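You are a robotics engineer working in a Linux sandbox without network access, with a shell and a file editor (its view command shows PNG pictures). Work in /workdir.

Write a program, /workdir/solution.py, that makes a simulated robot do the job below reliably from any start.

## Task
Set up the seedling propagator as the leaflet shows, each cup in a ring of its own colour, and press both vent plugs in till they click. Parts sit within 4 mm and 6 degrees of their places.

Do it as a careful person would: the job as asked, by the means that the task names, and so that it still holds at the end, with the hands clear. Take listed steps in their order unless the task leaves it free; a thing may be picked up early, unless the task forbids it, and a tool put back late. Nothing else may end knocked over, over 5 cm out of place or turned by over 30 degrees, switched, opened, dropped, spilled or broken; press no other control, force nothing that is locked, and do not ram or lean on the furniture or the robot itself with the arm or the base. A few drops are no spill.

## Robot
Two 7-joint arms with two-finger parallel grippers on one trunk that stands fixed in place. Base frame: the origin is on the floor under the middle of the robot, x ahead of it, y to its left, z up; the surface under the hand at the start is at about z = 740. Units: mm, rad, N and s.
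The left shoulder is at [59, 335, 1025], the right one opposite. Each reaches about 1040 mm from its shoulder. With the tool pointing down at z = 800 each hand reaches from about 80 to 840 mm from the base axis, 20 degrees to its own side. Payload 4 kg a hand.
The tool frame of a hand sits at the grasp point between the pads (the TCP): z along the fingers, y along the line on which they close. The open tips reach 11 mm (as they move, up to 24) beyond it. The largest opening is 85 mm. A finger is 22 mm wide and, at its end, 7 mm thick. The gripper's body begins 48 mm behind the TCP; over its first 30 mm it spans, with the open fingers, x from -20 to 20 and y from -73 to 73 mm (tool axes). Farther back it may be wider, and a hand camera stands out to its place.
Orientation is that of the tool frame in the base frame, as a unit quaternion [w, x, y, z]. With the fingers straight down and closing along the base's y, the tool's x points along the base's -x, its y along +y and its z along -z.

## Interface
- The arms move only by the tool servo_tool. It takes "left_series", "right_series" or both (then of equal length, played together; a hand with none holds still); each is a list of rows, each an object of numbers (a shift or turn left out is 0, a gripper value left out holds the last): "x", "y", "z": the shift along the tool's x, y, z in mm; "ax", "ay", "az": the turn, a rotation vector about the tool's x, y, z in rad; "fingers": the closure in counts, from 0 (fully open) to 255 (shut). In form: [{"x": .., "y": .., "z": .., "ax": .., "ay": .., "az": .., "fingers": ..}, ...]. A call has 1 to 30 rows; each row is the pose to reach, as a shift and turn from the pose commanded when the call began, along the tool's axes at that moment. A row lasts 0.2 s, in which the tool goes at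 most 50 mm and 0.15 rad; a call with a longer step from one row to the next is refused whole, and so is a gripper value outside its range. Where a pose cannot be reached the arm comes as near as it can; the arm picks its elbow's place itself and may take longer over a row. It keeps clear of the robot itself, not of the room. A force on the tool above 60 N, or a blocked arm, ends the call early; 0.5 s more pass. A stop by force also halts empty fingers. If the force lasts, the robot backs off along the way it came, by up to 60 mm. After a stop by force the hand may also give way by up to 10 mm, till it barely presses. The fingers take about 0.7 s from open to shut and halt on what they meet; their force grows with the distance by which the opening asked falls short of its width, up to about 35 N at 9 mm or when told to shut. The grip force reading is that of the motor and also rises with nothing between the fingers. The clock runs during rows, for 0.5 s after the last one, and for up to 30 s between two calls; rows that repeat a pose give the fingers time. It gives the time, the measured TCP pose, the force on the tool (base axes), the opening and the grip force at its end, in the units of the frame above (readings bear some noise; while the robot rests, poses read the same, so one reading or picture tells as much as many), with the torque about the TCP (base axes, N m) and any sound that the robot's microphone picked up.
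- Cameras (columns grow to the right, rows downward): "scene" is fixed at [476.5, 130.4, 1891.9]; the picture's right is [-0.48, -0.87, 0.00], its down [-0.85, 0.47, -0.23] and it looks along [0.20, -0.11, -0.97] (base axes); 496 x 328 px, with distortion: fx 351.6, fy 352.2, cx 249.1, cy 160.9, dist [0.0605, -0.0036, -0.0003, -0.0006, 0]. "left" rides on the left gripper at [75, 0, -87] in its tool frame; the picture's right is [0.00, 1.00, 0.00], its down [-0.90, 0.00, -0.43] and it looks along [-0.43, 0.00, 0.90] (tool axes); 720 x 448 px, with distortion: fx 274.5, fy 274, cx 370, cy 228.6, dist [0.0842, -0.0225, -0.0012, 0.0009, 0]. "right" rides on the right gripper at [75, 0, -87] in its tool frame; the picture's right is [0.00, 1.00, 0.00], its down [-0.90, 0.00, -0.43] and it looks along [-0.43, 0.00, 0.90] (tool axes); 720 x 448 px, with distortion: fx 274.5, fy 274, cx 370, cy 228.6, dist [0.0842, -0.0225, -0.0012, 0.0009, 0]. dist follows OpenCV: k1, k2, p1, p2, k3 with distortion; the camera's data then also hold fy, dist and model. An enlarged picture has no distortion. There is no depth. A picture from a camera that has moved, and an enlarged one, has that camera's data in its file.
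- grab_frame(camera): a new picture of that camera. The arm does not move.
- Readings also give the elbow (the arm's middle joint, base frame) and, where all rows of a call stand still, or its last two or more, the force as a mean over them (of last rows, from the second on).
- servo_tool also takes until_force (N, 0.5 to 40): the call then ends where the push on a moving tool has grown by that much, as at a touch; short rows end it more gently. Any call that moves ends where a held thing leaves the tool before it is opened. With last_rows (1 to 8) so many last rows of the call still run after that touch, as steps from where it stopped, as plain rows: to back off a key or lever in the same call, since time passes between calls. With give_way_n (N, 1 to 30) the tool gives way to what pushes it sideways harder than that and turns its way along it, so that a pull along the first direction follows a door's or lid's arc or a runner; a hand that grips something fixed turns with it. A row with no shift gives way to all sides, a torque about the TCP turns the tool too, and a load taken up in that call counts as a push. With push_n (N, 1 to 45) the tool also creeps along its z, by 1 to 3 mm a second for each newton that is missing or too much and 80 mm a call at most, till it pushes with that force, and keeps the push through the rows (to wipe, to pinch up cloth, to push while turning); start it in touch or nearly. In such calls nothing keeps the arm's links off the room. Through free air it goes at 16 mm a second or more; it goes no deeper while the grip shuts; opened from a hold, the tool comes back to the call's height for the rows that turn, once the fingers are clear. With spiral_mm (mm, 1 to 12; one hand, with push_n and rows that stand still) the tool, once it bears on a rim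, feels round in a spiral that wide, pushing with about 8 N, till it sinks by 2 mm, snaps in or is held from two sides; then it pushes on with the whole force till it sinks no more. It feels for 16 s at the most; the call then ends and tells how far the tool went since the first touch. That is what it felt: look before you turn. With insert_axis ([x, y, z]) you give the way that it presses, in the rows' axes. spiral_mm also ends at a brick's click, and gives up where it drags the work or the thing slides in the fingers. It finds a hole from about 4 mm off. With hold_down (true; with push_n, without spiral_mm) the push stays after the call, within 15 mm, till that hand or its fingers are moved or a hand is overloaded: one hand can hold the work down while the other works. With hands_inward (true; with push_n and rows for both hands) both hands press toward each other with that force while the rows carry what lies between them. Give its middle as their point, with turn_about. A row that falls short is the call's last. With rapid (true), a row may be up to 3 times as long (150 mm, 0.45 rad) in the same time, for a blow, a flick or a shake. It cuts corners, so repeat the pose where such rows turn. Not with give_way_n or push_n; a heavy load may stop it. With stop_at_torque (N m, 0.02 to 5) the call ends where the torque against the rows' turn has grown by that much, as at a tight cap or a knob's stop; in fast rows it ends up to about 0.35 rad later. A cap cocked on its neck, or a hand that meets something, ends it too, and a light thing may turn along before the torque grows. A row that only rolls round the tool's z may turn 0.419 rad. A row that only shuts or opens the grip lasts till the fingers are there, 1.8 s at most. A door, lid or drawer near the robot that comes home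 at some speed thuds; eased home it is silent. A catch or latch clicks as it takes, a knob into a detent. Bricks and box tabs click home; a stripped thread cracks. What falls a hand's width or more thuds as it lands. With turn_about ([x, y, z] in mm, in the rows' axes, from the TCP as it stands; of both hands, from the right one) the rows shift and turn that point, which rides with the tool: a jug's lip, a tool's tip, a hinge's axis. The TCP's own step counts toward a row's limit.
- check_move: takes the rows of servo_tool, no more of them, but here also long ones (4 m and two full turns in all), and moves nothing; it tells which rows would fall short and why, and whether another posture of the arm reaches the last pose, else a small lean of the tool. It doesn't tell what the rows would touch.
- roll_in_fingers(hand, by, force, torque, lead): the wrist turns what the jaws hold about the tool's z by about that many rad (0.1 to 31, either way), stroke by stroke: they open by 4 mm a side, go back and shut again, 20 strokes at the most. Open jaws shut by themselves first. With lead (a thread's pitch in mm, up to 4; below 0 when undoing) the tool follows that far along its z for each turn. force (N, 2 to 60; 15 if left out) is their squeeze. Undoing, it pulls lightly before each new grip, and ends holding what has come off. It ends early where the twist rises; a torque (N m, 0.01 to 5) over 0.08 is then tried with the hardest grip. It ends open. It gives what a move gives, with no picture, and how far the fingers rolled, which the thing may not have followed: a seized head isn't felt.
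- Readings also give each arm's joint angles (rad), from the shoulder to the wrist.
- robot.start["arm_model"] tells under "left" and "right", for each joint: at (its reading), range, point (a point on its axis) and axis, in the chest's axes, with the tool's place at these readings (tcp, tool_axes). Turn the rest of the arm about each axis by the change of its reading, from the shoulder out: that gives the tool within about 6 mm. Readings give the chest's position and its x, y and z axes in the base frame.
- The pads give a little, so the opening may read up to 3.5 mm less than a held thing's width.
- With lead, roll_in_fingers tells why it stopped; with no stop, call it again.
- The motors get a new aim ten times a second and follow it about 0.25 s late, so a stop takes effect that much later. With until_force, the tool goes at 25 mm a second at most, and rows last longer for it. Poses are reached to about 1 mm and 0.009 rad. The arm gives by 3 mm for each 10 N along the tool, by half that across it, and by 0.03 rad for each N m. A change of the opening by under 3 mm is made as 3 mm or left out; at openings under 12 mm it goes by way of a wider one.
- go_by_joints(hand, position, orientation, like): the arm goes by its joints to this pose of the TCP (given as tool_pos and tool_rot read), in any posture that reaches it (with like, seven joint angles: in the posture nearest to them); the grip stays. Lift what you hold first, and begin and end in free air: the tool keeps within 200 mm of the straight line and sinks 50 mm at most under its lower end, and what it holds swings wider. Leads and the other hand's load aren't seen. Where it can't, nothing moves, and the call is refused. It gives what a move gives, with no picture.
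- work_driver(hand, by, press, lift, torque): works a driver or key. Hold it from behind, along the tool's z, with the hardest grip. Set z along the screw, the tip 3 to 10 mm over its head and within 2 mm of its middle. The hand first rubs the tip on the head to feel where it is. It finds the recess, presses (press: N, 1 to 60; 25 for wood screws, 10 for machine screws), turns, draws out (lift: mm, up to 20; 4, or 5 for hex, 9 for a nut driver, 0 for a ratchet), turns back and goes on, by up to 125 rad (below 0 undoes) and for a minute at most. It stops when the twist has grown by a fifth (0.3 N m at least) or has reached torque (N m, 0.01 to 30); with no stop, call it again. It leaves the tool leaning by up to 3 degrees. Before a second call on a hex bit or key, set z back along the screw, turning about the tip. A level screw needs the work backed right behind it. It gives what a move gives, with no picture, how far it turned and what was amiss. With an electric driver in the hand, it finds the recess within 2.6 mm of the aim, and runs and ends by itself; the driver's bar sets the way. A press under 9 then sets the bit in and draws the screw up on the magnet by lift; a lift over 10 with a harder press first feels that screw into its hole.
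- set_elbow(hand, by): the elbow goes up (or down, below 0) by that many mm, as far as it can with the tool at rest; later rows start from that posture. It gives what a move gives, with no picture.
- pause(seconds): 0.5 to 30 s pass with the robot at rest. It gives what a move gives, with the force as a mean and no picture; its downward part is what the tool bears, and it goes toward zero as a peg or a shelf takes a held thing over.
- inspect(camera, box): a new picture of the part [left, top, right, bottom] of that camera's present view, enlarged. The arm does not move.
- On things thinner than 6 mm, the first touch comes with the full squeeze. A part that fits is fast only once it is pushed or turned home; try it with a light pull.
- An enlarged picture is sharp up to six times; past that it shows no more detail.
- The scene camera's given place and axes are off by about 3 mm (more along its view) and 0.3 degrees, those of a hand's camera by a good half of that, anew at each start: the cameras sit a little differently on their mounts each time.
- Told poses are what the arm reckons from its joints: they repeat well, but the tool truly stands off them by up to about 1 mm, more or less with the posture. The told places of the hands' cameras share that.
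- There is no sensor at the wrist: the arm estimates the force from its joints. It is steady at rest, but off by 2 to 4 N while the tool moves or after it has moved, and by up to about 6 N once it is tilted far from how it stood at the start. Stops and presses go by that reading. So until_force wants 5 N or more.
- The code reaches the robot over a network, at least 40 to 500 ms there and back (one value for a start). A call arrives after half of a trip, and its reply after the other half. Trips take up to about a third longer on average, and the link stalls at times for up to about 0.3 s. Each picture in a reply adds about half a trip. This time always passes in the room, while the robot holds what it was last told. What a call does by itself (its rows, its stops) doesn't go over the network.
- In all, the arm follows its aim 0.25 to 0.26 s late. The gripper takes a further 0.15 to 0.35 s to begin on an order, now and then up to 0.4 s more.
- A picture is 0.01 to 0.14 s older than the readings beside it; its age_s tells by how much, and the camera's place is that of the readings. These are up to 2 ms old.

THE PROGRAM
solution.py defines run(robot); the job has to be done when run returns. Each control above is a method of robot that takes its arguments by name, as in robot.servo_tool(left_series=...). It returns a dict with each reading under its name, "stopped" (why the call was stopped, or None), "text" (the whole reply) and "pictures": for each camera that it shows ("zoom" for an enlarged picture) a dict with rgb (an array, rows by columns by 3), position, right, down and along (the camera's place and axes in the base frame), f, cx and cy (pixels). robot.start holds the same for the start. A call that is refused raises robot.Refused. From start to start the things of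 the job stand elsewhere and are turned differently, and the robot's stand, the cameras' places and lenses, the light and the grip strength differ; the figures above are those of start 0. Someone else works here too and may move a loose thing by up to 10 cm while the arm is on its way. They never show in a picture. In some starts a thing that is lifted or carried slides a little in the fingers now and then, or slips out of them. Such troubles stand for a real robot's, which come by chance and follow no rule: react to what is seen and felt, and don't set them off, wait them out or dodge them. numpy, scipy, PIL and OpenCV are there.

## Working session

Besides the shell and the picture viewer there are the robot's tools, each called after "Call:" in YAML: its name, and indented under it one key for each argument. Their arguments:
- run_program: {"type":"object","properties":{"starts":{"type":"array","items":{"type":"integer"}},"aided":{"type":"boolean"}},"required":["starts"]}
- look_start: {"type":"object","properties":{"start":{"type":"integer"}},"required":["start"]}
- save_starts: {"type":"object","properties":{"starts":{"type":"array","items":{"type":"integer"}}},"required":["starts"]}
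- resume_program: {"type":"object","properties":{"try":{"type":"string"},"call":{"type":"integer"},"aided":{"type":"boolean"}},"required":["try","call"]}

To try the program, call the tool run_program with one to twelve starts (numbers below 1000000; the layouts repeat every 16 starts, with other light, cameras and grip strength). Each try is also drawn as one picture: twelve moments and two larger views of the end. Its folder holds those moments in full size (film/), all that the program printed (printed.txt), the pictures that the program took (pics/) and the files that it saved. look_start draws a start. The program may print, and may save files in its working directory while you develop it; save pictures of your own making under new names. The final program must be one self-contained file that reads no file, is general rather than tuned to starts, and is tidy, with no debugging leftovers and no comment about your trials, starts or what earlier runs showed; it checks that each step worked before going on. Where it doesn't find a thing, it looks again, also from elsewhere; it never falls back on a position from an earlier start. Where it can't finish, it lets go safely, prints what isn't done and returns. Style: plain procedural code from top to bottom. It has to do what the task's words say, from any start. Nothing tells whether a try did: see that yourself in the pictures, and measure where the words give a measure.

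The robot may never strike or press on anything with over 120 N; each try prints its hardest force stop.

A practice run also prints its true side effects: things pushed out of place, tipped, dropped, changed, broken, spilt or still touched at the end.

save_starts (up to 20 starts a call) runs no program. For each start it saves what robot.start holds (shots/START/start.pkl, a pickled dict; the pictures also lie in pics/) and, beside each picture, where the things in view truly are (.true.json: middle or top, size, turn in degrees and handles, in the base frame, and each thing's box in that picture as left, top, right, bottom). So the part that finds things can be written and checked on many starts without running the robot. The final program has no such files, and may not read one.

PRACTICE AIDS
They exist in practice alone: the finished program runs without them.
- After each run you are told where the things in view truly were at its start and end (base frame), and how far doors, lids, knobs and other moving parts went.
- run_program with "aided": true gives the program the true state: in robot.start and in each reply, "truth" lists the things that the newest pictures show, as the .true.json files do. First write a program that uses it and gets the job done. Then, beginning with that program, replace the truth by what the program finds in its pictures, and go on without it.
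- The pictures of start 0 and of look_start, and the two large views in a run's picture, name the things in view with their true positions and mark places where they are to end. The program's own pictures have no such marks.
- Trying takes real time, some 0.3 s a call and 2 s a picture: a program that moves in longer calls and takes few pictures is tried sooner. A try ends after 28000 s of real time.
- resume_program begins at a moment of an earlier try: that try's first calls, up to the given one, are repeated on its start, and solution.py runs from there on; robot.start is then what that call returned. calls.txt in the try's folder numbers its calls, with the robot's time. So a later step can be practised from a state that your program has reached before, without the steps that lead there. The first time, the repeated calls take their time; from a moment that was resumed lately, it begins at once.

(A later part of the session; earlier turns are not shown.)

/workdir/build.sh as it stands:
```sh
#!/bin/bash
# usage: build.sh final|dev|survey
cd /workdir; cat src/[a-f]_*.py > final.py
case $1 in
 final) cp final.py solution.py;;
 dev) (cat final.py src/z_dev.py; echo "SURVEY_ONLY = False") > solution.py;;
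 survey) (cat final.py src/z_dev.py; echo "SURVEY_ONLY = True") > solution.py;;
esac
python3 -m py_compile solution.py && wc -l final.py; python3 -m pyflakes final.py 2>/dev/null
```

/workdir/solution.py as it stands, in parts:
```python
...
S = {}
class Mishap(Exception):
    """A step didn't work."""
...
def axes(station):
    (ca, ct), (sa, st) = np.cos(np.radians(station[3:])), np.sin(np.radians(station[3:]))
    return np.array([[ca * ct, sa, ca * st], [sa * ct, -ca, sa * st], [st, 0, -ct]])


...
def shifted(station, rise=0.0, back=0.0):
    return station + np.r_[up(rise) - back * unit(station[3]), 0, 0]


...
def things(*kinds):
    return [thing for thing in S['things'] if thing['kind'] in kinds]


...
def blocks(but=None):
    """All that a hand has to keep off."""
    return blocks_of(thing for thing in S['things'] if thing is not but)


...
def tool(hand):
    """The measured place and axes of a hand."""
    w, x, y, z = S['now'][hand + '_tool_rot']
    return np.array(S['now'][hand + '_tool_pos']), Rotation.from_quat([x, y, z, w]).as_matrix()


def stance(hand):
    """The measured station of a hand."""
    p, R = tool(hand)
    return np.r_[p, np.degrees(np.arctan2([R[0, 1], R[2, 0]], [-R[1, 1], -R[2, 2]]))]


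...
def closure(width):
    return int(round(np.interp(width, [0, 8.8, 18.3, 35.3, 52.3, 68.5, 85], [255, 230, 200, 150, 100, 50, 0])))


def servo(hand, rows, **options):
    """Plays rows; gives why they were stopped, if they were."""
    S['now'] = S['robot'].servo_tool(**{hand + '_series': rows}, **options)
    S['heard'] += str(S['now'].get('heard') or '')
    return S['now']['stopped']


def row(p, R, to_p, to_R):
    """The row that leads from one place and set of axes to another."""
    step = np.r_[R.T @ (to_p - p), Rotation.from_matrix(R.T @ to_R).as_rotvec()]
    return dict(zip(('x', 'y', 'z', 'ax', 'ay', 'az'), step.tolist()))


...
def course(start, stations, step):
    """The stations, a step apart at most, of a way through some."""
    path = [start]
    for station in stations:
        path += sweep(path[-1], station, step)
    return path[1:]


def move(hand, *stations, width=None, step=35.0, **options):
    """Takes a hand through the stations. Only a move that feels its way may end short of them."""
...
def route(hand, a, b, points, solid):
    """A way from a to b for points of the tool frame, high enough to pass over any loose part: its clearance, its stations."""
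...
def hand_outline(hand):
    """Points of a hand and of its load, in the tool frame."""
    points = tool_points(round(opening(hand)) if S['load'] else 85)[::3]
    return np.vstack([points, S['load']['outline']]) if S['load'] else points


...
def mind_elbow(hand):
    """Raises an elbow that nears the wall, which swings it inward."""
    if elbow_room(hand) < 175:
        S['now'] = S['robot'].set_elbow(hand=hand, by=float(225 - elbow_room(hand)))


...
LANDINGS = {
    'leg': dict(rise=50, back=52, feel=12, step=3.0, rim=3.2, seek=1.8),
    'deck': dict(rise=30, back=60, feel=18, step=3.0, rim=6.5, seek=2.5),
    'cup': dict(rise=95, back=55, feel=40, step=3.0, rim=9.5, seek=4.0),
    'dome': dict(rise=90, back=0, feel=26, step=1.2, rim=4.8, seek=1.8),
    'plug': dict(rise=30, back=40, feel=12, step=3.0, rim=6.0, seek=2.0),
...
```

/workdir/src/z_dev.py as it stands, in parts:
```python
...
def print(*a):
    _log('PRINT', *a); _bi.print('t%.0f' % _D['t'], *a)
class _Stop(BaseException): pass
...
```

Call:
run_program:
  starts: [1016,1017,1018,1019,1020,1021,1022,1023,1024,1025]

```text
start 1016: the program ran to its end; ended at 657 s after 331 calls; force stops 0; side effects: none; picture: runs/049_start1016/film.png
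truly, at the start (base frame, mm): deck leg middle [627.0, -29.0, 762.0], turned 77.0 degrees; deck leg middle [609.0, 237.0, 762.0], turned 91.0 degrees; deck leg middle [546.0, 14.0, 762.0], turned 30.0 degrees; deck leg middle [652.0, 104.0, 762.0], turned 94.0 degrees; cup deck middle [824.0, -368.0, 756.0], turned -90.0 degrees; red seedling cup middle [661.0, -454.0, 782.0], turned 2.0 degrees; white seedling cup middle [550.0, -283.0, 782.0], turned -62.0 degrees; yellow seedling cup middle [669.0, -574.0, 782.0], turned 23.0 degrees; yellow seedling cup middle [618.0, -374.0, 782.0], turned -16.0 degrees; white seedling cup middle [589.0, -166.0, 782.0], turned 86.0 degrees; red seedling cup middle [683.0, -279.0, 782.0], turned 18.0 degrees; clear dome middle [888.0, 288.0, 805.0], turned -155.0 degrees; vent plug middle [586.0, 133.0, 749.0], turned -104.0 degrees; vent plug middle [549.0, -59.0, 749.0], turned -23.0 degrees; propagator base middle [773.0, -95.0, 755.0], turned -90.0 degrees
truly, at the end (base frame, mm): deck leg middle [709.0, -194.0, 766.0], turned 42.0 degrees; deck leg middle [709.0, 4.0, 766.0], turned 105.0 degrees; deck leg middle [835.0, -194.0, 766.0], turned 18.0 degrees; deck leg middle [835.0, 4.0, 766.0], turned 113.0 degrees; cup deck middle [772.0, -95.0, 794.0], turned -90.0 degrees; red seedling cup middle [730.0, -161.0, 791.0], turned 56.0 degrees; white seedling cup middle [730.0, -95.0, 791.0], turned -49.0 degrees; yellow seedling cup middle [815.0, -161.0, 791.0], turned 105.0 degrees; yellow seedling cup middle [730.0, -28.0, 791.0], turned -49.0 degrees; white seedling cup middle [814.0, -95.0, 791.0], turned 77.0 degrees; red seedling cup middle [815.0, -29.0, 791.0], turned -4.0 degrees; clear dome middle [772.0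, -96.0, 823.0], turned 90.0 degrees; vent plug middle [771.0, -21.0, 874.0], turned -110.0 degrees; vent plug middle [772.0, -171.0, 874.0], turned -37.0 degrees
The propagator is set up.

start 1017: the program ran to its end; ended at 742 s after 381 calls; force stops 0; side effects: none; picture: runs/049_start1017/film.png
truly, at the start (base frame, mm): deck leg middle [671.0, 174.0, 762.0], turned 106.0 degrees; deck leg middle [679.0, 300.0, 762.0], turned 83.0 degrees; deck leg middle [632.0, 215.0, 762.0], turned -4.0 degrees; deck leg middle [582.0, 97.0, 762.0], turned -132.0 degrees; cup deck middle [872.0, -285.0, 756.0], turned -102.0 degrees; red seedling cup middle [716.0, -384.0, 782.0], turned -55.0 degrees; white seedling cup middle [651.0, 87.0, 782.0], turned -62.0 degrees; yellow seedling cup middle [608.0, -384.0, 782.0], turned 7.0 degrees; yellow seedling cup middle [715.0, -263.0, 782.0], turned -38.0 degrees; white seedling cup middle [615.0, -245.0, 782.0], turned -89.0 degrees; red seedling cup middle [641.0, -50.0, 782.0], turned -178.0 degrees; clear dome middle [835.0, 325.0, 805.0], turned 75.0 degrees; vent plug middle [604.0, 12.0, 749.0], turned -16.0 degrees; vent plug middle [674.0, -166.0, 749.0], turned 166.0 degrees
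truly, at the end (base frame, mm): deck leg middle [759.0, -92.0, 766.0], turned 110.0 degrees; deck leg middle [760.0, 106.0, 766.0], turned 78.0 degrees; deck leg middle [886.0, 105.0, 766.0], turned -10.0 degrees; deck leg middle [885.0, -93.0, 766.0], turned -156.0 degrees; cup deck middle [822.0, 7.0, 794.0], turned -90.0 degrees; red seedling cup middle [780.0, -59.0, 791.0], turned -5.0 degrees; white seedling cup middle [780.0, 7.0, 791.0], turned -62.0 degrees; yellow seedling cup middle [864.0, -59.0, 791.0], turned 60.0 degrees; yellow seedling cup middle [780.0, 74.0, 791.0], turned -46.0 degrees; white seedling cup middle [864.0, 6.0, 791.0], turned -87.0 degrees; red seedling cup middle [865.0, 73.0, 791.0], turned 167.0 degrees; clear dome middle [823.0, 5.0, 823.0], turned 90.0 degrees; vent plug middle [823.0, 80.0, 874.0], turned -5.0 degrees; vent plug middle [823.0, -70.0, 874.0], turned 170.0 degrees
Looking again, as the right hand did not get through: stopped in row 4 (right hand): the held thing left the tool; the commanded pose is now the measured one
The propagator is set up.

start 1018: the program ran to its end; ended at 1064 s after 472 calls; force stops 0; side effects: none; picture: runs/049_start1018/film.png
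truly, at the start (base frame, mm): deck leg middle [647.0, 240.0, 762.0], turned 32.0 degrees; deck leg middle [548.0, 417.0, 762.0], turned 134.0 degrees; deck leg middle [641.0, 310.0, 762.0], turned -104.0 degrees; deck leg middle [588.0, 237.0, 762.0], turned -147.0 degrees; cup deck middle [732.0, -217.0, 756.0], turned -79.0 degrees; red seedling cup middle [581.0, -272.0, 782.0], turned -147.0 degrees; white seedling cup middle [543.0, 46.0, 782.0], turned 60.0 degrees; yellow seedling cup middle [820.0, -403.0, 782.0], turned -2.0 degrees; yellow seedling cup middle [627.0, -35.0, 782.0], turned -169.0 degrees; white seedling cup middle [613.0, 30.0, 782.0], turned 176.0 degrees; red seedling cup middle [568.0, -182.0, 782.0], turned -174.0 degrees; clear dome middle [841.0, 433.0, 805.0], turned -151.0 degrees; vent plug middle [626.0, 143.0, 749.0], turned 143.0 degrees; vent plug middle [543.0, -64.0, 749.0], turned 59.0 degrees
truly, at the end (base frame, mm): deck leg middle [709.0, -46.0, 766.0], turned -78.0 degrees; deck leg middle [835.0, 152.0, 766.0], turned 133.0 degrees; deck leg middle [710.0, 152.0, 766.0], turned -1.0 degrees; deck leg middle [835.0, -45.0, 766.0], turned 178.0 degrees; cup deck middle [773.0, 53.0, 794.0], turned -90.0 degrees; red seedling cup middle [731.0, -13.0, 791.0], turned -109.0 degrees; white seedling cup middle [731.0, 52.0, 791.0], turned 68.0 degrees; yellow seedling cup middle [814.0, -12.0, 791.0], turned 64.0 degrees; yellow seedling cup middle [731.0, 119.0, 791.0], turned 175.0 degrees; white seedling cup middle [815.0, 52.0, 791.0], turned -171.0 degrees; red seedling cup middle [815.0, 119.0, 791.0], turned 165.0 degrees; clear dome middle [773.0, 52.0, 823.0], turned -90.0 degrees; vent plug middle [773.0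, 127.0, 874.0], turned 145.0 degrees; vent plug middle [773.0, -23.0, 874.0], turned 55.0 degrees
Looking again, as the left hand did not get through: stopped in row 10 (left hand): the held thing left the tool; the commanded pose is now the measured one
The propagator is set up.

start 1019: the program ran to its end; ended at 1107 s after 517 calls; force stops 0; side effects: none; picture: runs/049_start1019/film.png
truly, at the start (base frame, mm): deck leg middle [634.0, 6.0, 762.0], turned 113.0 degrees; deck leg middle [722.0, 71.0, 762.0], turned -101.0 degrees; deck leg middle [681.0, 154.0, 762.0], turned -80.0 degrees; deck leg middle [620.0, 122.0, 762.0], turned -113.0 degrees; cup deck middle [876.0, -469.0, 756.0], turned 92.0 degrees; red seedling cup middle [711.0, -325.0, 782.0], turned -175.0 degrees; white seedling cup middle [611.0, -97.0, 782.0], turned 168.0 degrees; yellow seedling cup middle [678.0, -532.0, 782.0], turned 23.0 degrees; yellow seedling cup middle [616.0, -276.0, 782.0], turned -124.0 degrees; white seedling cup middle [551.0, -450.0, 782.0], turned 21.0 degrees; red seedling cup middle [682.0, -428.0, 782.0], turned 95.0 degrees; clear dome middle [841.0, 276.0, 805.0], turned -114.0 degrees; vent plug middle [642.0, 252.0, 749.0], turned 114.0 degrees; vent plug middle [580.0, 196.0, 749.0], turned -67.0 degrees; propagator base middle [773.0, -95.0, 755.0], turned -90.0 degrees
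truly, at the end (base frame, mm): deck leg middle [709.0, -194.0, 766.0], turned 171.0 degrees; deck leg middle [709.0, 4.0, 766.0], turned -60.0 degrees; deck leg middle [835.0, 4.0, 766.0], turned -96.0 degrees; cup deck middle [772.0, -94.0, 794.0], turned 90.0 degrees; red seedling cup middle [815.0, -28.0, 791.0], turned 175.0 degrees; white seedling cup middle [815.0, -95.0, 791.0], turned 152.0 degrees; yellow seedling cup middle [730.0, -28.0, 791.0], turned 130.0 degrees; yellow seedling cup middle [815.0, -161.0, 791.0], turned -62.0 degrees; white seedling cup middle [731.0, -94.0, 791.0], turned 51.0 degrees; red seedling cup middle [732.0, -160.0, 791.0], turned 145.0 degrees; clear dome middle [771.0, -96.0, 823.0], turned -90.0 degrees; vent plug middle [771.0, -21.0, 874.0], turned 97.0 degrees
Looking again, as the deck is not between the fingers
Looking again, as the right hand did not get through: stopped in row 5 (right hand): the held thing left the tool; the commanded pose is now the measured one
Looking again, as the right hand did not get through: stopped in row 3 (right hand): the held thing left the tool; the commanded pose is now the measured one
Looking again, as the right hand did not get through: stopped in row 5 (right hand): the held thing left the tool; the commanded pose is now the measured one
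The propagator is set up.

start 1020: the program ran to its end; ended at 605 s after 331 calls; force stops 0; side effects: none; picture: runs/049_start1020/film.png
truly, at the start (base frame, mm): deck leg middle [531.0, -295.0, 762.0], turned 166.0 degrees; deck leg middle [547.0, 242.0, 762.0], turned 11.0 degrees; deck leg middle [599.0, 127.0, 762.0], turned 166.0 degrees; deck leg middle [624.0, 308.0, 762.0], turned 117.0 degrees; cup deck middle [813.0, -420.0, 756.0], turned -90.0 degrees; red seedling cup middle [615.0, -364.0, 782.0], turned -13.0 degrees; white seedling cup middle [544.0, -585.0, 782.0], turned -84.0 degrees; yellow seedling cup middle [677.0, -562.0, 782.0], turned -57.0 degrees; yellow seedling cup middle [627.0, -469.0, 782.0], turned 6.0 degrees; white seedling cup middle [627.0, -279.0, 782.0], turned -143.0 degrees; red seedling cup middle [533.0, -367.0, 782.0], turned 147.0 degrees; clear dome middle [805.0, 226.0, 805.0], turned -95.0 degrees; vent plug middle [563.0, -208.0, 749.0], turned 114.0 degrees; vent plug middle [610.0, 31.0, 749.0], turned 82.0 degrees
truly, at the end (base frame, mm): deck leg middle [709.0, -243.0, 766.0], turned -171.0 degrees; deck leg middle [836.0, -46.0, 766.0], turned 14.0 degrees; deck leg middle [835.0, -243.0, 766.0], turned 140.0 degrees; deck leg middle [710.0, -45.0, 766.0], turned 131.0 degrees; cup deck middle [773.0, -144.0, 794.0], turned -90.0 degrees; red seedling cup middle [817.0, -77.0, 791.0], turned -23.0 degrees; white seedling cup middle [732.0, -142.0, 791.0], turned -43.0 degrees; yellow seedling cup middle [815.0, -209.0, 791.0], turned 39.0 degrees; yellow seedling cup middle [732.0, -77.0, 791.0], turned -22.0 degrees; white seedling cup middle [816.0, -143.0, 791.0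], turned -135.0 degrees; red seedling cup middle [731.0, -209.0, 791.0], turned -161.0 degrees; clear dome middle [773.0, -146.0, 823.0], turned -90.0 degrees; vent plug middle [773.0, -221.0, 874.0], turned 109.0 degrees; vent plug middle [773.0, -71.0, 874.0], turned 80.0 degrees
The propagator is set up.

start 1021: the program ran to its end; ended at 644 s after 349 calls; force stops 0; side effects: none; picture: runs/049_start1021/film.png
truly, at the start (base frame, mm): deck leg middle [581.0, -5.0, 762.0], turned -151.0 degrees; deck leg middle [659.0, 292.0, 762.0], turned 83.0 degrees; deck leg middle [651.0, 478.0, 762.0], turned -79.0 degrees; deck leg middle [742.0, 295.0, 762.0], turned 111.0 degrees; cup deck middle [881.0, -226.0, 756.0], turned -85.0 degrees; red seedling cup middle [665.0, -116.0, 782.0], turned -83.0 degrees; white seedling cup middle [627.0, 98.0, 782.0], turned -27.0 degrees; yellow seedling cup middle [722.0, -439.0, 782.0], turned -180.0 degrees; yellow seedling cup middle [661.0, -206.0, 782.0], turned 21.0 degrees; white seedling cup middle [601.0, -299.0, 782.0], turned -27.0 degrees; red seedling cup middle [718.0, -304.0, 782.0], turned -144.0 degrees; clear dome middle [1026.0, 402.0, 805.0], turned -174.0 degrees; vent plug middle [587.0, -231.0, 749.0], turned 126.0 degrees; vent plug middle [594.0, 208.0, 749.0], turned 35.0 degrees; propagator base middle [823.0, 55.0, 755.0], turned -90.0 degrees
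truly, at the end (base frame, mm): deck leg middle [759.0, -43.0, 766.0], turned 170.0 degrees; deck leg middle [885.0, -44.0, 766.0], turned 39.0 degrees; deck leg middle [760.0, 155.0, 766.0], turned -87.0 degrees; deck leg middle [886.0, 154.0, 766.0], turned 123.0 degrees; cup deck middle [823.0, 56.0, 794.0], turned -90.0 degrees; red seedling cup middle [866.0, 121.0, 791.0], turned -97.0 degrees; white seedling cup middle [782.0, 56.0, 791.0], turned -29.0 degrees; yellow seedling cup middle [865.0, -10.0, 791.0], turned -138.0 degrees; yellow seedling cup middle [782.0, 122.0, 791.0], turned 14.0 degrees; white seedling cup middle [865.0, 55.0, 791.0], turned 25.0 degrees; red seedling cup middle [780.0, -10.0, 791.0], turned -103.0 degrees; clear dome middle [824.0, 54.0, 823.0], turned -90.0 degrees; vent plug middle [824.0, -21.0, 874.0], turned 138.0 degrees; vent plug middle [824.0, 129.0, 874.0], turned 40.0 degrees
The propagator is set up.

start 1022: the program ran to its end; ended at 771 s after 376 calls; force stops 0; side effects: none; picture: runs/049_start1022/film.png
truly, at the start (base frame, mm): deck leg middle [549.0, 257.0, 762.0], turned -37.0 degrees; deck leg middle [638.0, 16.0, 762.0], turned -167.0 degrees; deck leg middle [635.0, -148.0, 762.0], turned 80.0 degrees; deck leg middle [591.0, 186.0, 762.0], turned 180.0 degrees; cup deck middle [854.0, -460.0, 756.0], turned -125.0 degrees; red seedling cup middle [640.0, -503.0, 782.0], turned 137.0 degrees; white seedling cup middle [651.0, -317.0, 782.0], turned -178.0 degrees; yellow seedling cup middle [626.0, -231.0, 782.0], turned 114.0 degrees; yellow seedling cup middle [574.0, -313.0, 782.0], turned 11.0 degrees; white seedling cup middle [535.0, -498.0, 782.0], turned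 178.0 degrees; red seedling cup middle [555.0, -181.0, 782.0], turned 90.0 degrees; clear dome middle [786.0, 221.0, 805.0], turned 166.0 degrees; vent plug middle [534.0, 95.0, 749.0], turned 172.0 degrees; vent plug middle [646.0, -402.0, 749.0], turned -35.0 degrees; propagator base middle [773.0, -95.0, 755.0], turned -90.0 degrees
truly, at the end (base frame, mm): deck leg middle [711.0, 3.0, 766.0], turned -25.0 degrees; deck leg middle [836.0, -195.0, 766.0], turned 177.0 degrees; deck leg middle [711.0, -195.0, 766.0], turned 75.0 degrees; deck leg middle [837.0, 3.0, 766.0], turned -169.0 degrees; cup deck middle [774.0, -95.0, 794.0], turned -90.0 degrees; red seedling cup middle [732.0, -161.0, 791.0], turned -166.0 degrees; white seedling cup middle [733.0, -95.0, 791.0], turned -172.0 degrees; yellow seedling cup middle [734.0, -29.0, 791.0], turned 110.0 degrees; yellow seedling cup middle [816.0, -161.0, 791.0], turned 71.0 degrees; white seedling cup middle [816.0, -95.0, 791.0], turned -159.0 degrees; red seedling cup middle [817.0, -30.0, 791.0], turned 70.0 degrees; clear dome middle [774.0, -97.0, 823.0], turned 90.0 degrees; vent plug middle [774.0, -22.0, 874.0], turned -180.0 degrees; vent plug middle [774.0, -172.0, 874.0], turned -18.0 degrees
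Looking again, as the plug is not between the fingers
The propagator is set up.

start 1023: the program ran to its end; ended at 962 s after 469 calls; force stops 0; side effects: none; picture: runs/049_start1023/film.png
truly, at the start (base frame, mm): deck leg middle [661.0, 330.0, 762.0], turned 168.0 degrees; deck leg middle [624.0, 85.0, 762.0], turned 66.0 degrees; deck leg middle [646.0, 137.0, 762.0], turned 72.0 degrees; deck leg middle [541.0, 123.0, 762.0], turned 127.0 degrees; cup deck middle [829.0, -325.0, 756.0], turned -88.0 degrees; red seedling cup middle [534.0, -345.0, 782.0], turned -56.0 degrees; white seedling cup middle [626.0, -491.0, 782.0], turned -141.0 degrees; yellow seedling cup middle [671.0, -410.0, 782.0], turned 50.0 degrees; yellow seedling cup middle [610.0, -39.0, 782.0], turned 56.0 degrees; white seedling cup middle [655.0, -245.0, 782.0], turned -103.0 degrees; red seedling cup middle [599.0, -150.0, 782.0], turned -117.0 degrees; clear dome middle [817.0, 305.0, 805.0], turned -90.0 degrees; vent plug middle [539.0, 255.0, 749.0], turned 79.0 degrees; vent plug middle [597.0, -216.0, 749.0], turned -2.0 degrees; propagator base middle [773.0, -45.0, 755.0], turned -90.0 degrees
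truly, at the end (base frame, mm): deck leg middle [708.0, 54.0, 766.0], turned 177.0 degrees; deck leg middle [834.0, -144.0, 766.0], turned 38.0 degrees; deck leg middle [834.0, 54.0, 766.0], turned 52.0 degrees; deck leg middle [708.0, -144.0, 766.0], turned 81.0 degrees; cup deck middle [770.0, -45.0, 794.0], turned -90.0 degrees; red seedling cup middle [727.0, -112.0, 791.0], turned -8.0 degrees; white seedling cup middle [728.0, -44.0, 791.0], turned -105.0 degrees; yellow seedling cup middle [812.0, -112.0, 791.0], turned 179.0 degrees; yellow seedling cup middle [728.0, 21.0, 791.0], turned 38.0 degrees; white seedling cup middle [813.0, -45.0, 791.0], turned -111.0 degrees; red seedling cup middle [812.0, 20.0, 791.0], turned -149.0 degrees; clear dome middle [772.0, -45.0, 823.0], turned -90.0 degrees; vent plug middle [771.0, 30.0, 874.0], turned 65.0 degrees; vent plug middle [772.0, -120.0, 874.0], turned 2.0 degrees
Looking again, as the right hand did not get through: stopped in row 8 (right hand): the held thing left the tool; the commanded pose is now the measured one
The propagator is set up.

start 1024: the program ran to its end; ended at 1232 s after 551 calls; force stops 0; side effects: none; picture: runs/049_start1024/film.png
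truly, at the start (base frame, mm): deck leg middle [535.0, -5.0, 762.0], turned -88.0 degrees; deck leg middle [555.0, 201.0, 762.0], turned -133.0 degrees; deck leg middle [564.0, 299.0, 762.0], turned -104.0 degrees; deck leg middle [572.0, 421.0, 762.0], turned -180.0 degrees; cup deck middle [803.0, -324.0, 756.0], turned -87.0 degrees; red seedling cup middle [597.0, -274.0, 782.0], turned -106.0 degrees; white seedling cup middle [605.0, -71.0, 782.0], turned -7.0 degrees; yellow seedling cup middle [654.0, -455.0, 782.0], turned -37.0 degrees; yellow seedling cup middle [616.0, 3.0, 782.0], turned 62.0 degrees; white seedling cup middle [608.0, -201.0, 782.0], turned 110.0 degrees; red seedling cup middle [647.0, -350.0, 782.0], turned 90.0 degrees; clear dome middle [763.0, 273.0, 805.0], turned -96.0 degrees; vent plug middle [541.0, -169.0, 749.0], turned 12.0 degrees; vent plug middle [570.0, 104.0, 749.0], turned 96.0 degrees; propagator base middle [773.0, -45.0, 755.0], turned -90.0 degrees
truly, at the end (base frame, mm): deck leg middle [834.0, -144.0, 766.0], turned -106.0 degrees; deck leg middle [706.0, 53.0, 766.0], turned 30.0 degrees; deck leg middle [832.0, 54.0, 766.0], turned -106.0 degrees; deck leg middle [707.0, -145.0, 766.0], turned 87.0 degrees; cup deck middle [770.0, -45.0, 794.0], turned -90.0 degrees; red seedling cup middle [811.0, 21.0, 791.0], turned -172.0 degrees; white seedling cup middle [812.0, -44.0, 791.0], turned -30.0 degrees; yellow seedling cup middle [812.0, -110.0, 791.0], turned 38.0 degrees; yellow seedling cup middle [727.0, 22.0, 791.0], turned 47.0 degrees; white seedling cup middle [727.0, -45.0, 791.0], turned 138.0 degrees; red seedling cup middle [728.0, -111.0, 791.0], turned 139.0 degrees; clear dome middle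 [770.0, -48.0, 823.0], turned -90.0 degrees; vent plug middle [770.0, -123.0, 874.0], turned 10.0 degrees; vent plug middle [769.0, 27.0, 874.0], turned 96.0 degrees
Looking again, as the left hand did not get through: stopped in row 3 (left hand): the held thing left the tool; the commanded pose is now the measured one
Looking again, as the left hand did not get through: stopped in row 13 (left hand): the held thing left the tool; the commanded pose is now the measured one
Looking again, as the fallen leg was not gripped
Looking again, as the right hand did not get through: stopped in row 3 (right hand): the held thing left the tool; the commanded pose is now the measured one
The propagator is set up.

start 1025: the program ran to its end; ended at 805 s after 361 calls; force stops 0; side effects: none; picture: runs/049_start1025/film.png
truly, at the start (base frame, mm): deck leg middle [621.0, 227.0, 762.0], turned -176.0 degrees; deck leg middle [640.0, 160.0, 762.0], turned -162.0 degrees; deck leg middle [622.0, 316.0, 762.0], turned -158.0 degrees; deck leg middle [546.0, 21.0, 762.0], turned 100.0 degrees; cup deck middle [879.0, -361.0, 756.0], turned 77.0 degrees; red seedling cup middle [688.0, -318.0, 782.0], turned -50.0 degrees; white seedling cup middle [586.0, -357.0, 782.0], turned -128.0 degrees; yellow seedling cup middle [568.0, -47.0, 782.0], turned 31.0 degrees; yellow seedling cup middle [581.0, -254.0, 782.0], turned 75.0 degrees; white seedling cup middle [559.0, -498.0, 782.0], turned 113.0 degrees; red seedling cup middle [678.0, -237.0, 782.0], turned 16.0 degrees; clear dome middle [798.0, 289.0, 805.0], turned -97.0 degrees; vent plug middle [598.0, 35.0, 749.0], turned 76.0 degrees; vent plug middle [589.0, -136.0, 749.0], turned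 68.0 degrees; propagator base middle [773.0, -45.0, 755.0], turned -90.0 degrees
truly, at the end (base frame, mm): deck leg middle [836.0, 53.0, 766.0], turned -173.0 degrees; deck leg middle [710.0, -145.0, 766.0], turned -161.0 degrees; deck leg middle [710.0, 54.0, 766.0], turned -147.0 degrees; cup deck middle [774.0, -45.0, 794.0], turned 90.0 degrees; red seedling cup middle [732.0, -111.0, 791.0], turned -5.0 degrees; white seedling cup middle [732.0, -45.0, 791.0], turned -103.0 degrees; yellow seedling cup middle [732.0, 21.0, 791.0], turned 22.0 degrees; yellow seedling cup middle [816.0, -110.0, 791.0], turned 133.0 degrees; white seedling cup middle [817.0, -45.0, 791.0], turned 127.0 degrees; red seedling cup middle [816.0, 20.0, 791.0], turned 6.0 degrees; clear dome middle [776.0, -45.0, 823.0], turned -90.0 degrees; vent plug middle [775.0, 30.0, 874.0], turned 80.0 degrees
Looking again, as a plug has been moved
The propagator is set up.
```

View /workdir/runs/049_start1019/film.png

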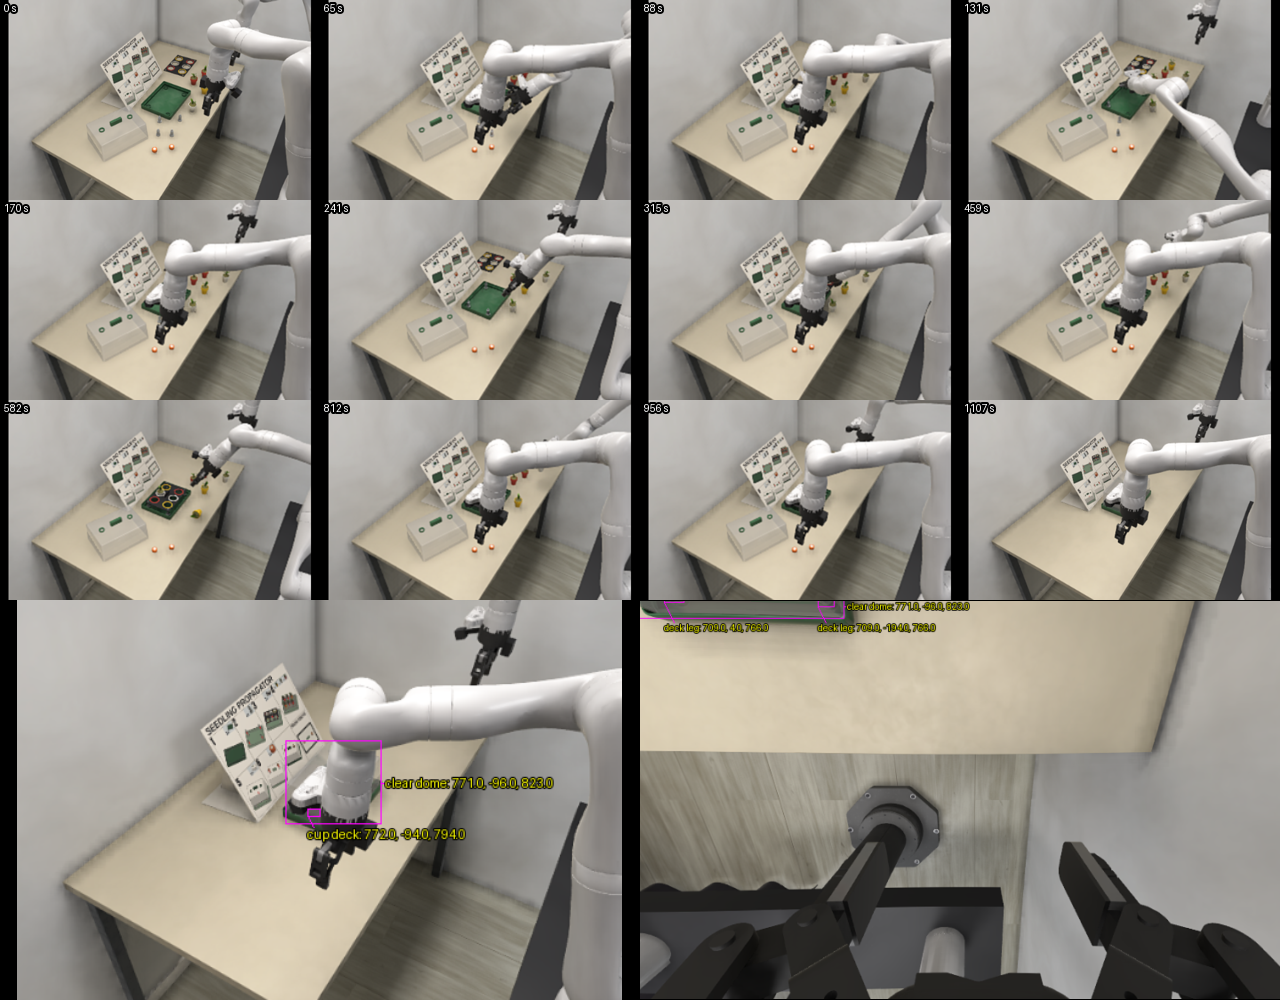

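View /workdir/runs/049_start1025/film.png

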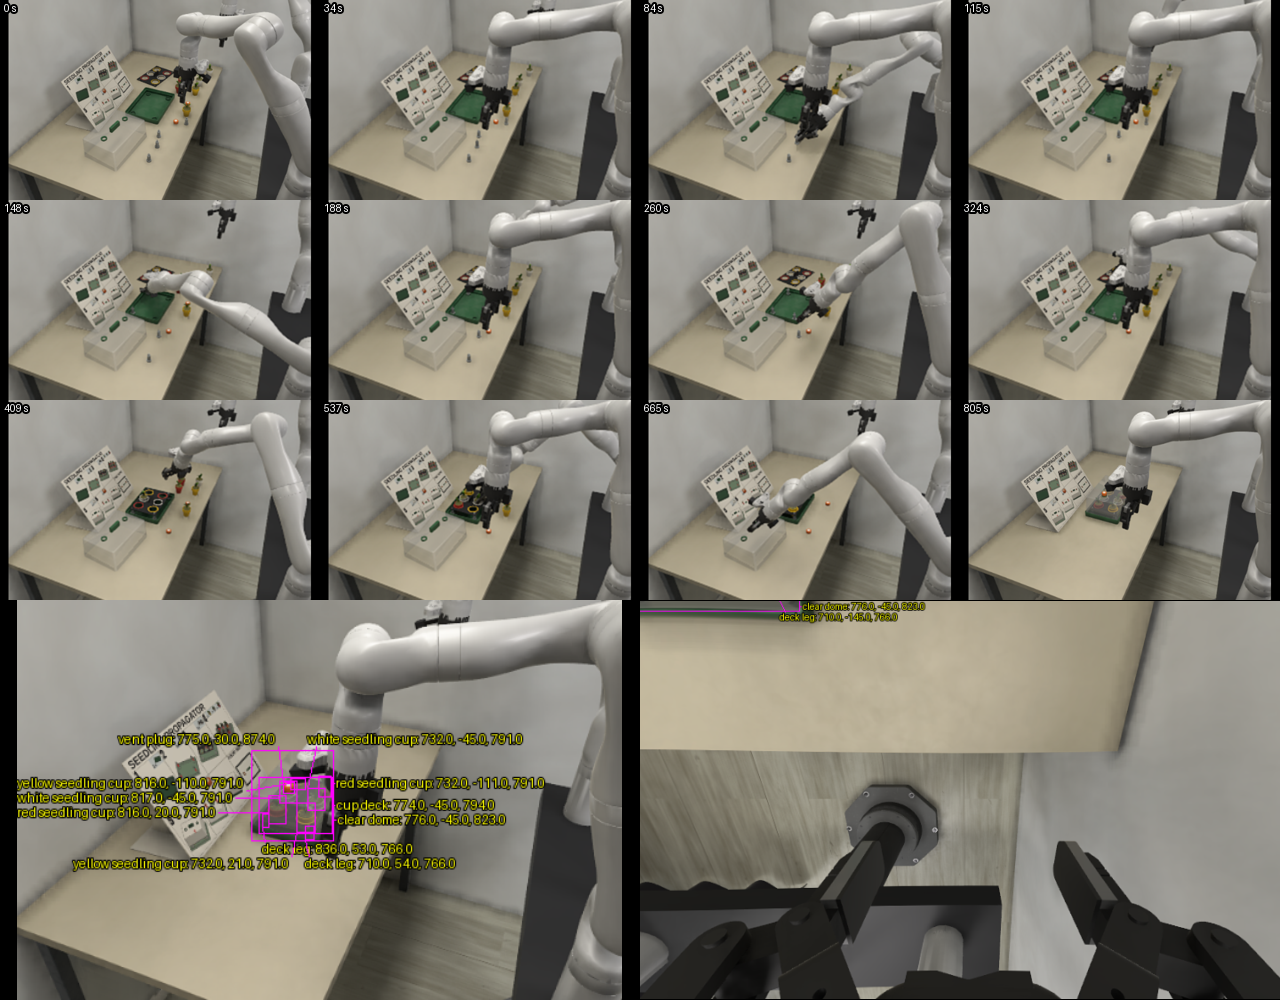

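```bash
cd /workdir; ls runs/049_start1019; ls runs/049_start1019/pics | tail -4; for d in runs/049*; do echo $d $(grep -c snap $d/calls.txt) $(grep -c thud $d/calls.txt) $(grep -c blocked $d/calls.txt); done; tail -3 runs/049_start1019/calls.txt | cut -c1-300
```

```text
calls.txt
film
film.png
pics
printed.txt
solution.py
558_right.json
558_right.png
566_right.json
566_right.png
runs/049_start1016 0 0 0
runs/049_start1017 0 0 0
runs/049_start1018 0 0 0
runs/049_start1019 0 0 0
runs/049_start1020 0 0 0
runs/049_start1021 0 0 0
runs/049_start1022 0 0 0
runs/049_start1023 0 0 0
runs/049_start1024 0 0 0
runs/049_start1025 0 0 0
515 1102.2 s grab_frame
516 1105.1 s servo_tool
517 1107.0 s servo_tool
```

```bash
cd /workdir; python3 - <<'E'
import glob,cv2,numpy as np,re
ims=[]
for d in sorted(glob.glob('runs/049*')):
    f=sorted(glob.glob(d+'/pics/*.png'),key=lambda f:int(re.search(r'/(\d+)_[a-z]+\.png',f)[1]))[-1]
    im=cv2.resize(cv2.imread(f)[0:400,60:700],(400,250),interpolation=cv2.INTER_AREA); cv2.putText(im,d[-4:],(5,20),0,0.7,(0,0,255),2); ims.append(im)
ims+=[np.zeros_like(ims[0])]*2
cv2.imwrite('pics/last049.png',np.vstack([np.hstack(ims[i:i+4]) for i in (0,4,8)]))
E
```

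```text
(no output)
```

View /workdir/pics/last049.png

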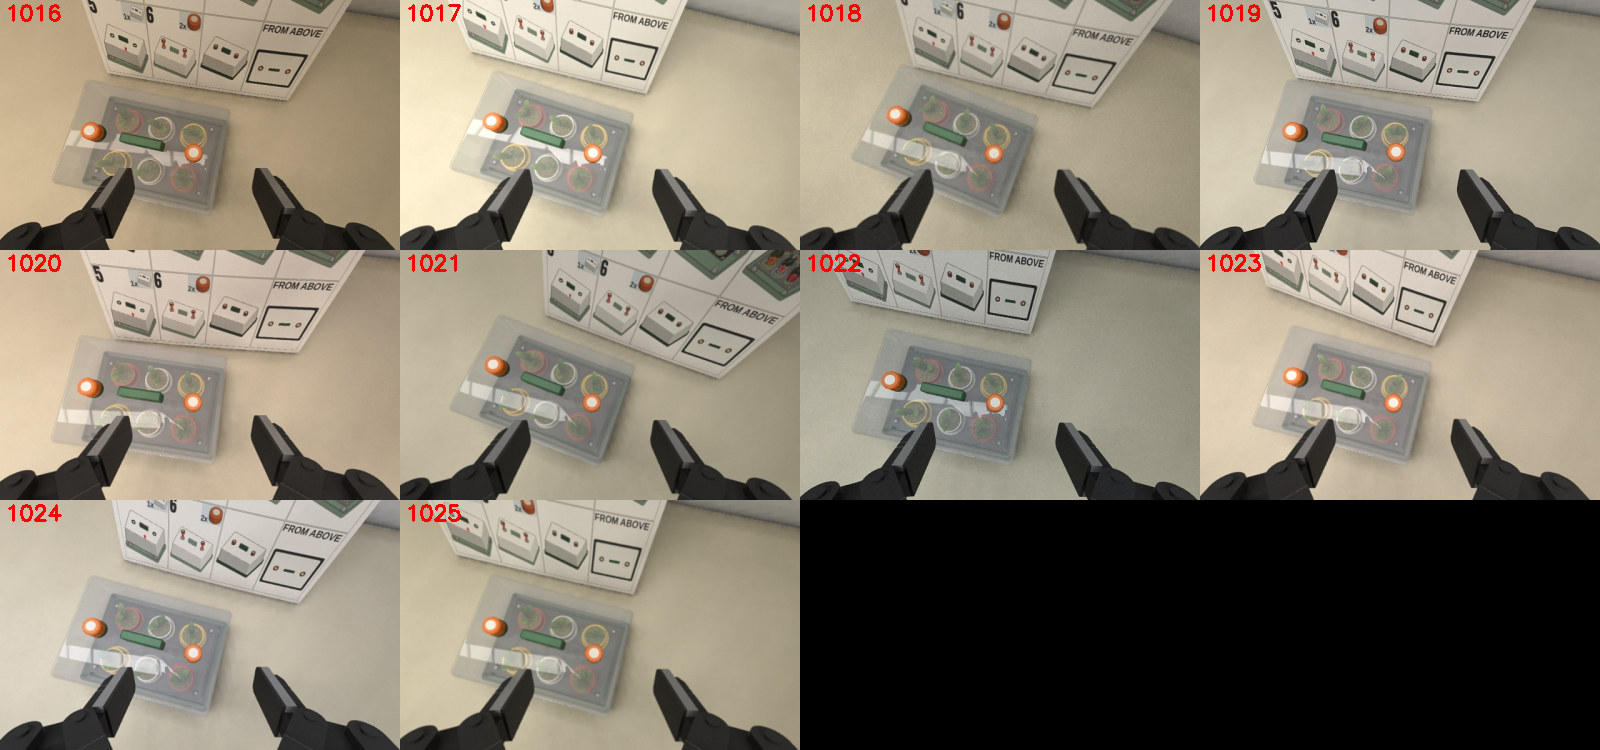

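```bash
cd /workdir; cp solution.py solution_final_049.py; cat > src/x_slip.py <<'E'

SLIP = ('deck', 'dome')
_hover = hover
_X = dict(done=set(), watch=None, fails=0)
def hover(hand, station, kind):
    if kind in SLIP and kind not in _X['done']:
        _X['done'].add(kind)
        rng = np.random.default_rng(int(S['robot'].start['pictures']['left']['rgb'].sum()) + ord(kind[1]))
        near = shifted(station, LANDINGS[kind]['rise'], LANDINGS[kind]['back'])
        gap, stations = route(hand, stance(hand), near, hand_outline(hand), blocks(S['load']['thing']))
        path = course(stance(hand), stations, 32); f = rng.uniform(0.3, 0.95)
        k = max(int(f * len(path)) - 2, 1)
        for i in range(0, k, 4):
            move(hand, *path[i:min(i + 4, k)]); mind_elbow(hand)
        p, R = tool(hand); w = S['load']['grip']['width']
        servo(hand, [dict(row(p, R, s[:3], axes(s)), fingers=closure(min(w + 20, 85))) for s in path[k:k + 4]])
        S['now'] = S['robot'].pause(seconds=1.5)
        _X['watch'] = kind
        raise Mishap('DROPPED %s at %.2f' % (kind, f))
    _hover(hand, station, kind)
_ts2 = take_stock
def take_stock(pics):
    _ts2(pics)
    if _X['watch']:
        seen = {(t['name'], tuple(t['centre'])): t for d in _LOG[-6:] for t in d['truth']}
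        print('LANDED', [(t['name'][-4:], [int(v) for v in t['centre']], int(t['yaw']), t['tilt']) for t in seen.values() if t['name'].endswith(_X['watch']) or t['tilt'] > 3 and t['name'] != 'leaflet'], 'listed', [t['pose'] for t in things(_X['watch'])])
        _X['watch'] = None
_choose = choose
def choose(kind):
    if kind == 'plug': raise _Stop('reached plug')
    try:
        r = _choose(kind); _X['fails'] = 0; return r
    except Mishap:
        _X['fails'] += 1
        if _X['fails'] >= 3: raise _Stop('stuck at ' + kind)
        raise
E
./build.sh dev; cat src/x_slip.py >> solution.py; python3 -m py_compile solution.py
```

```text
1342 final.py
```

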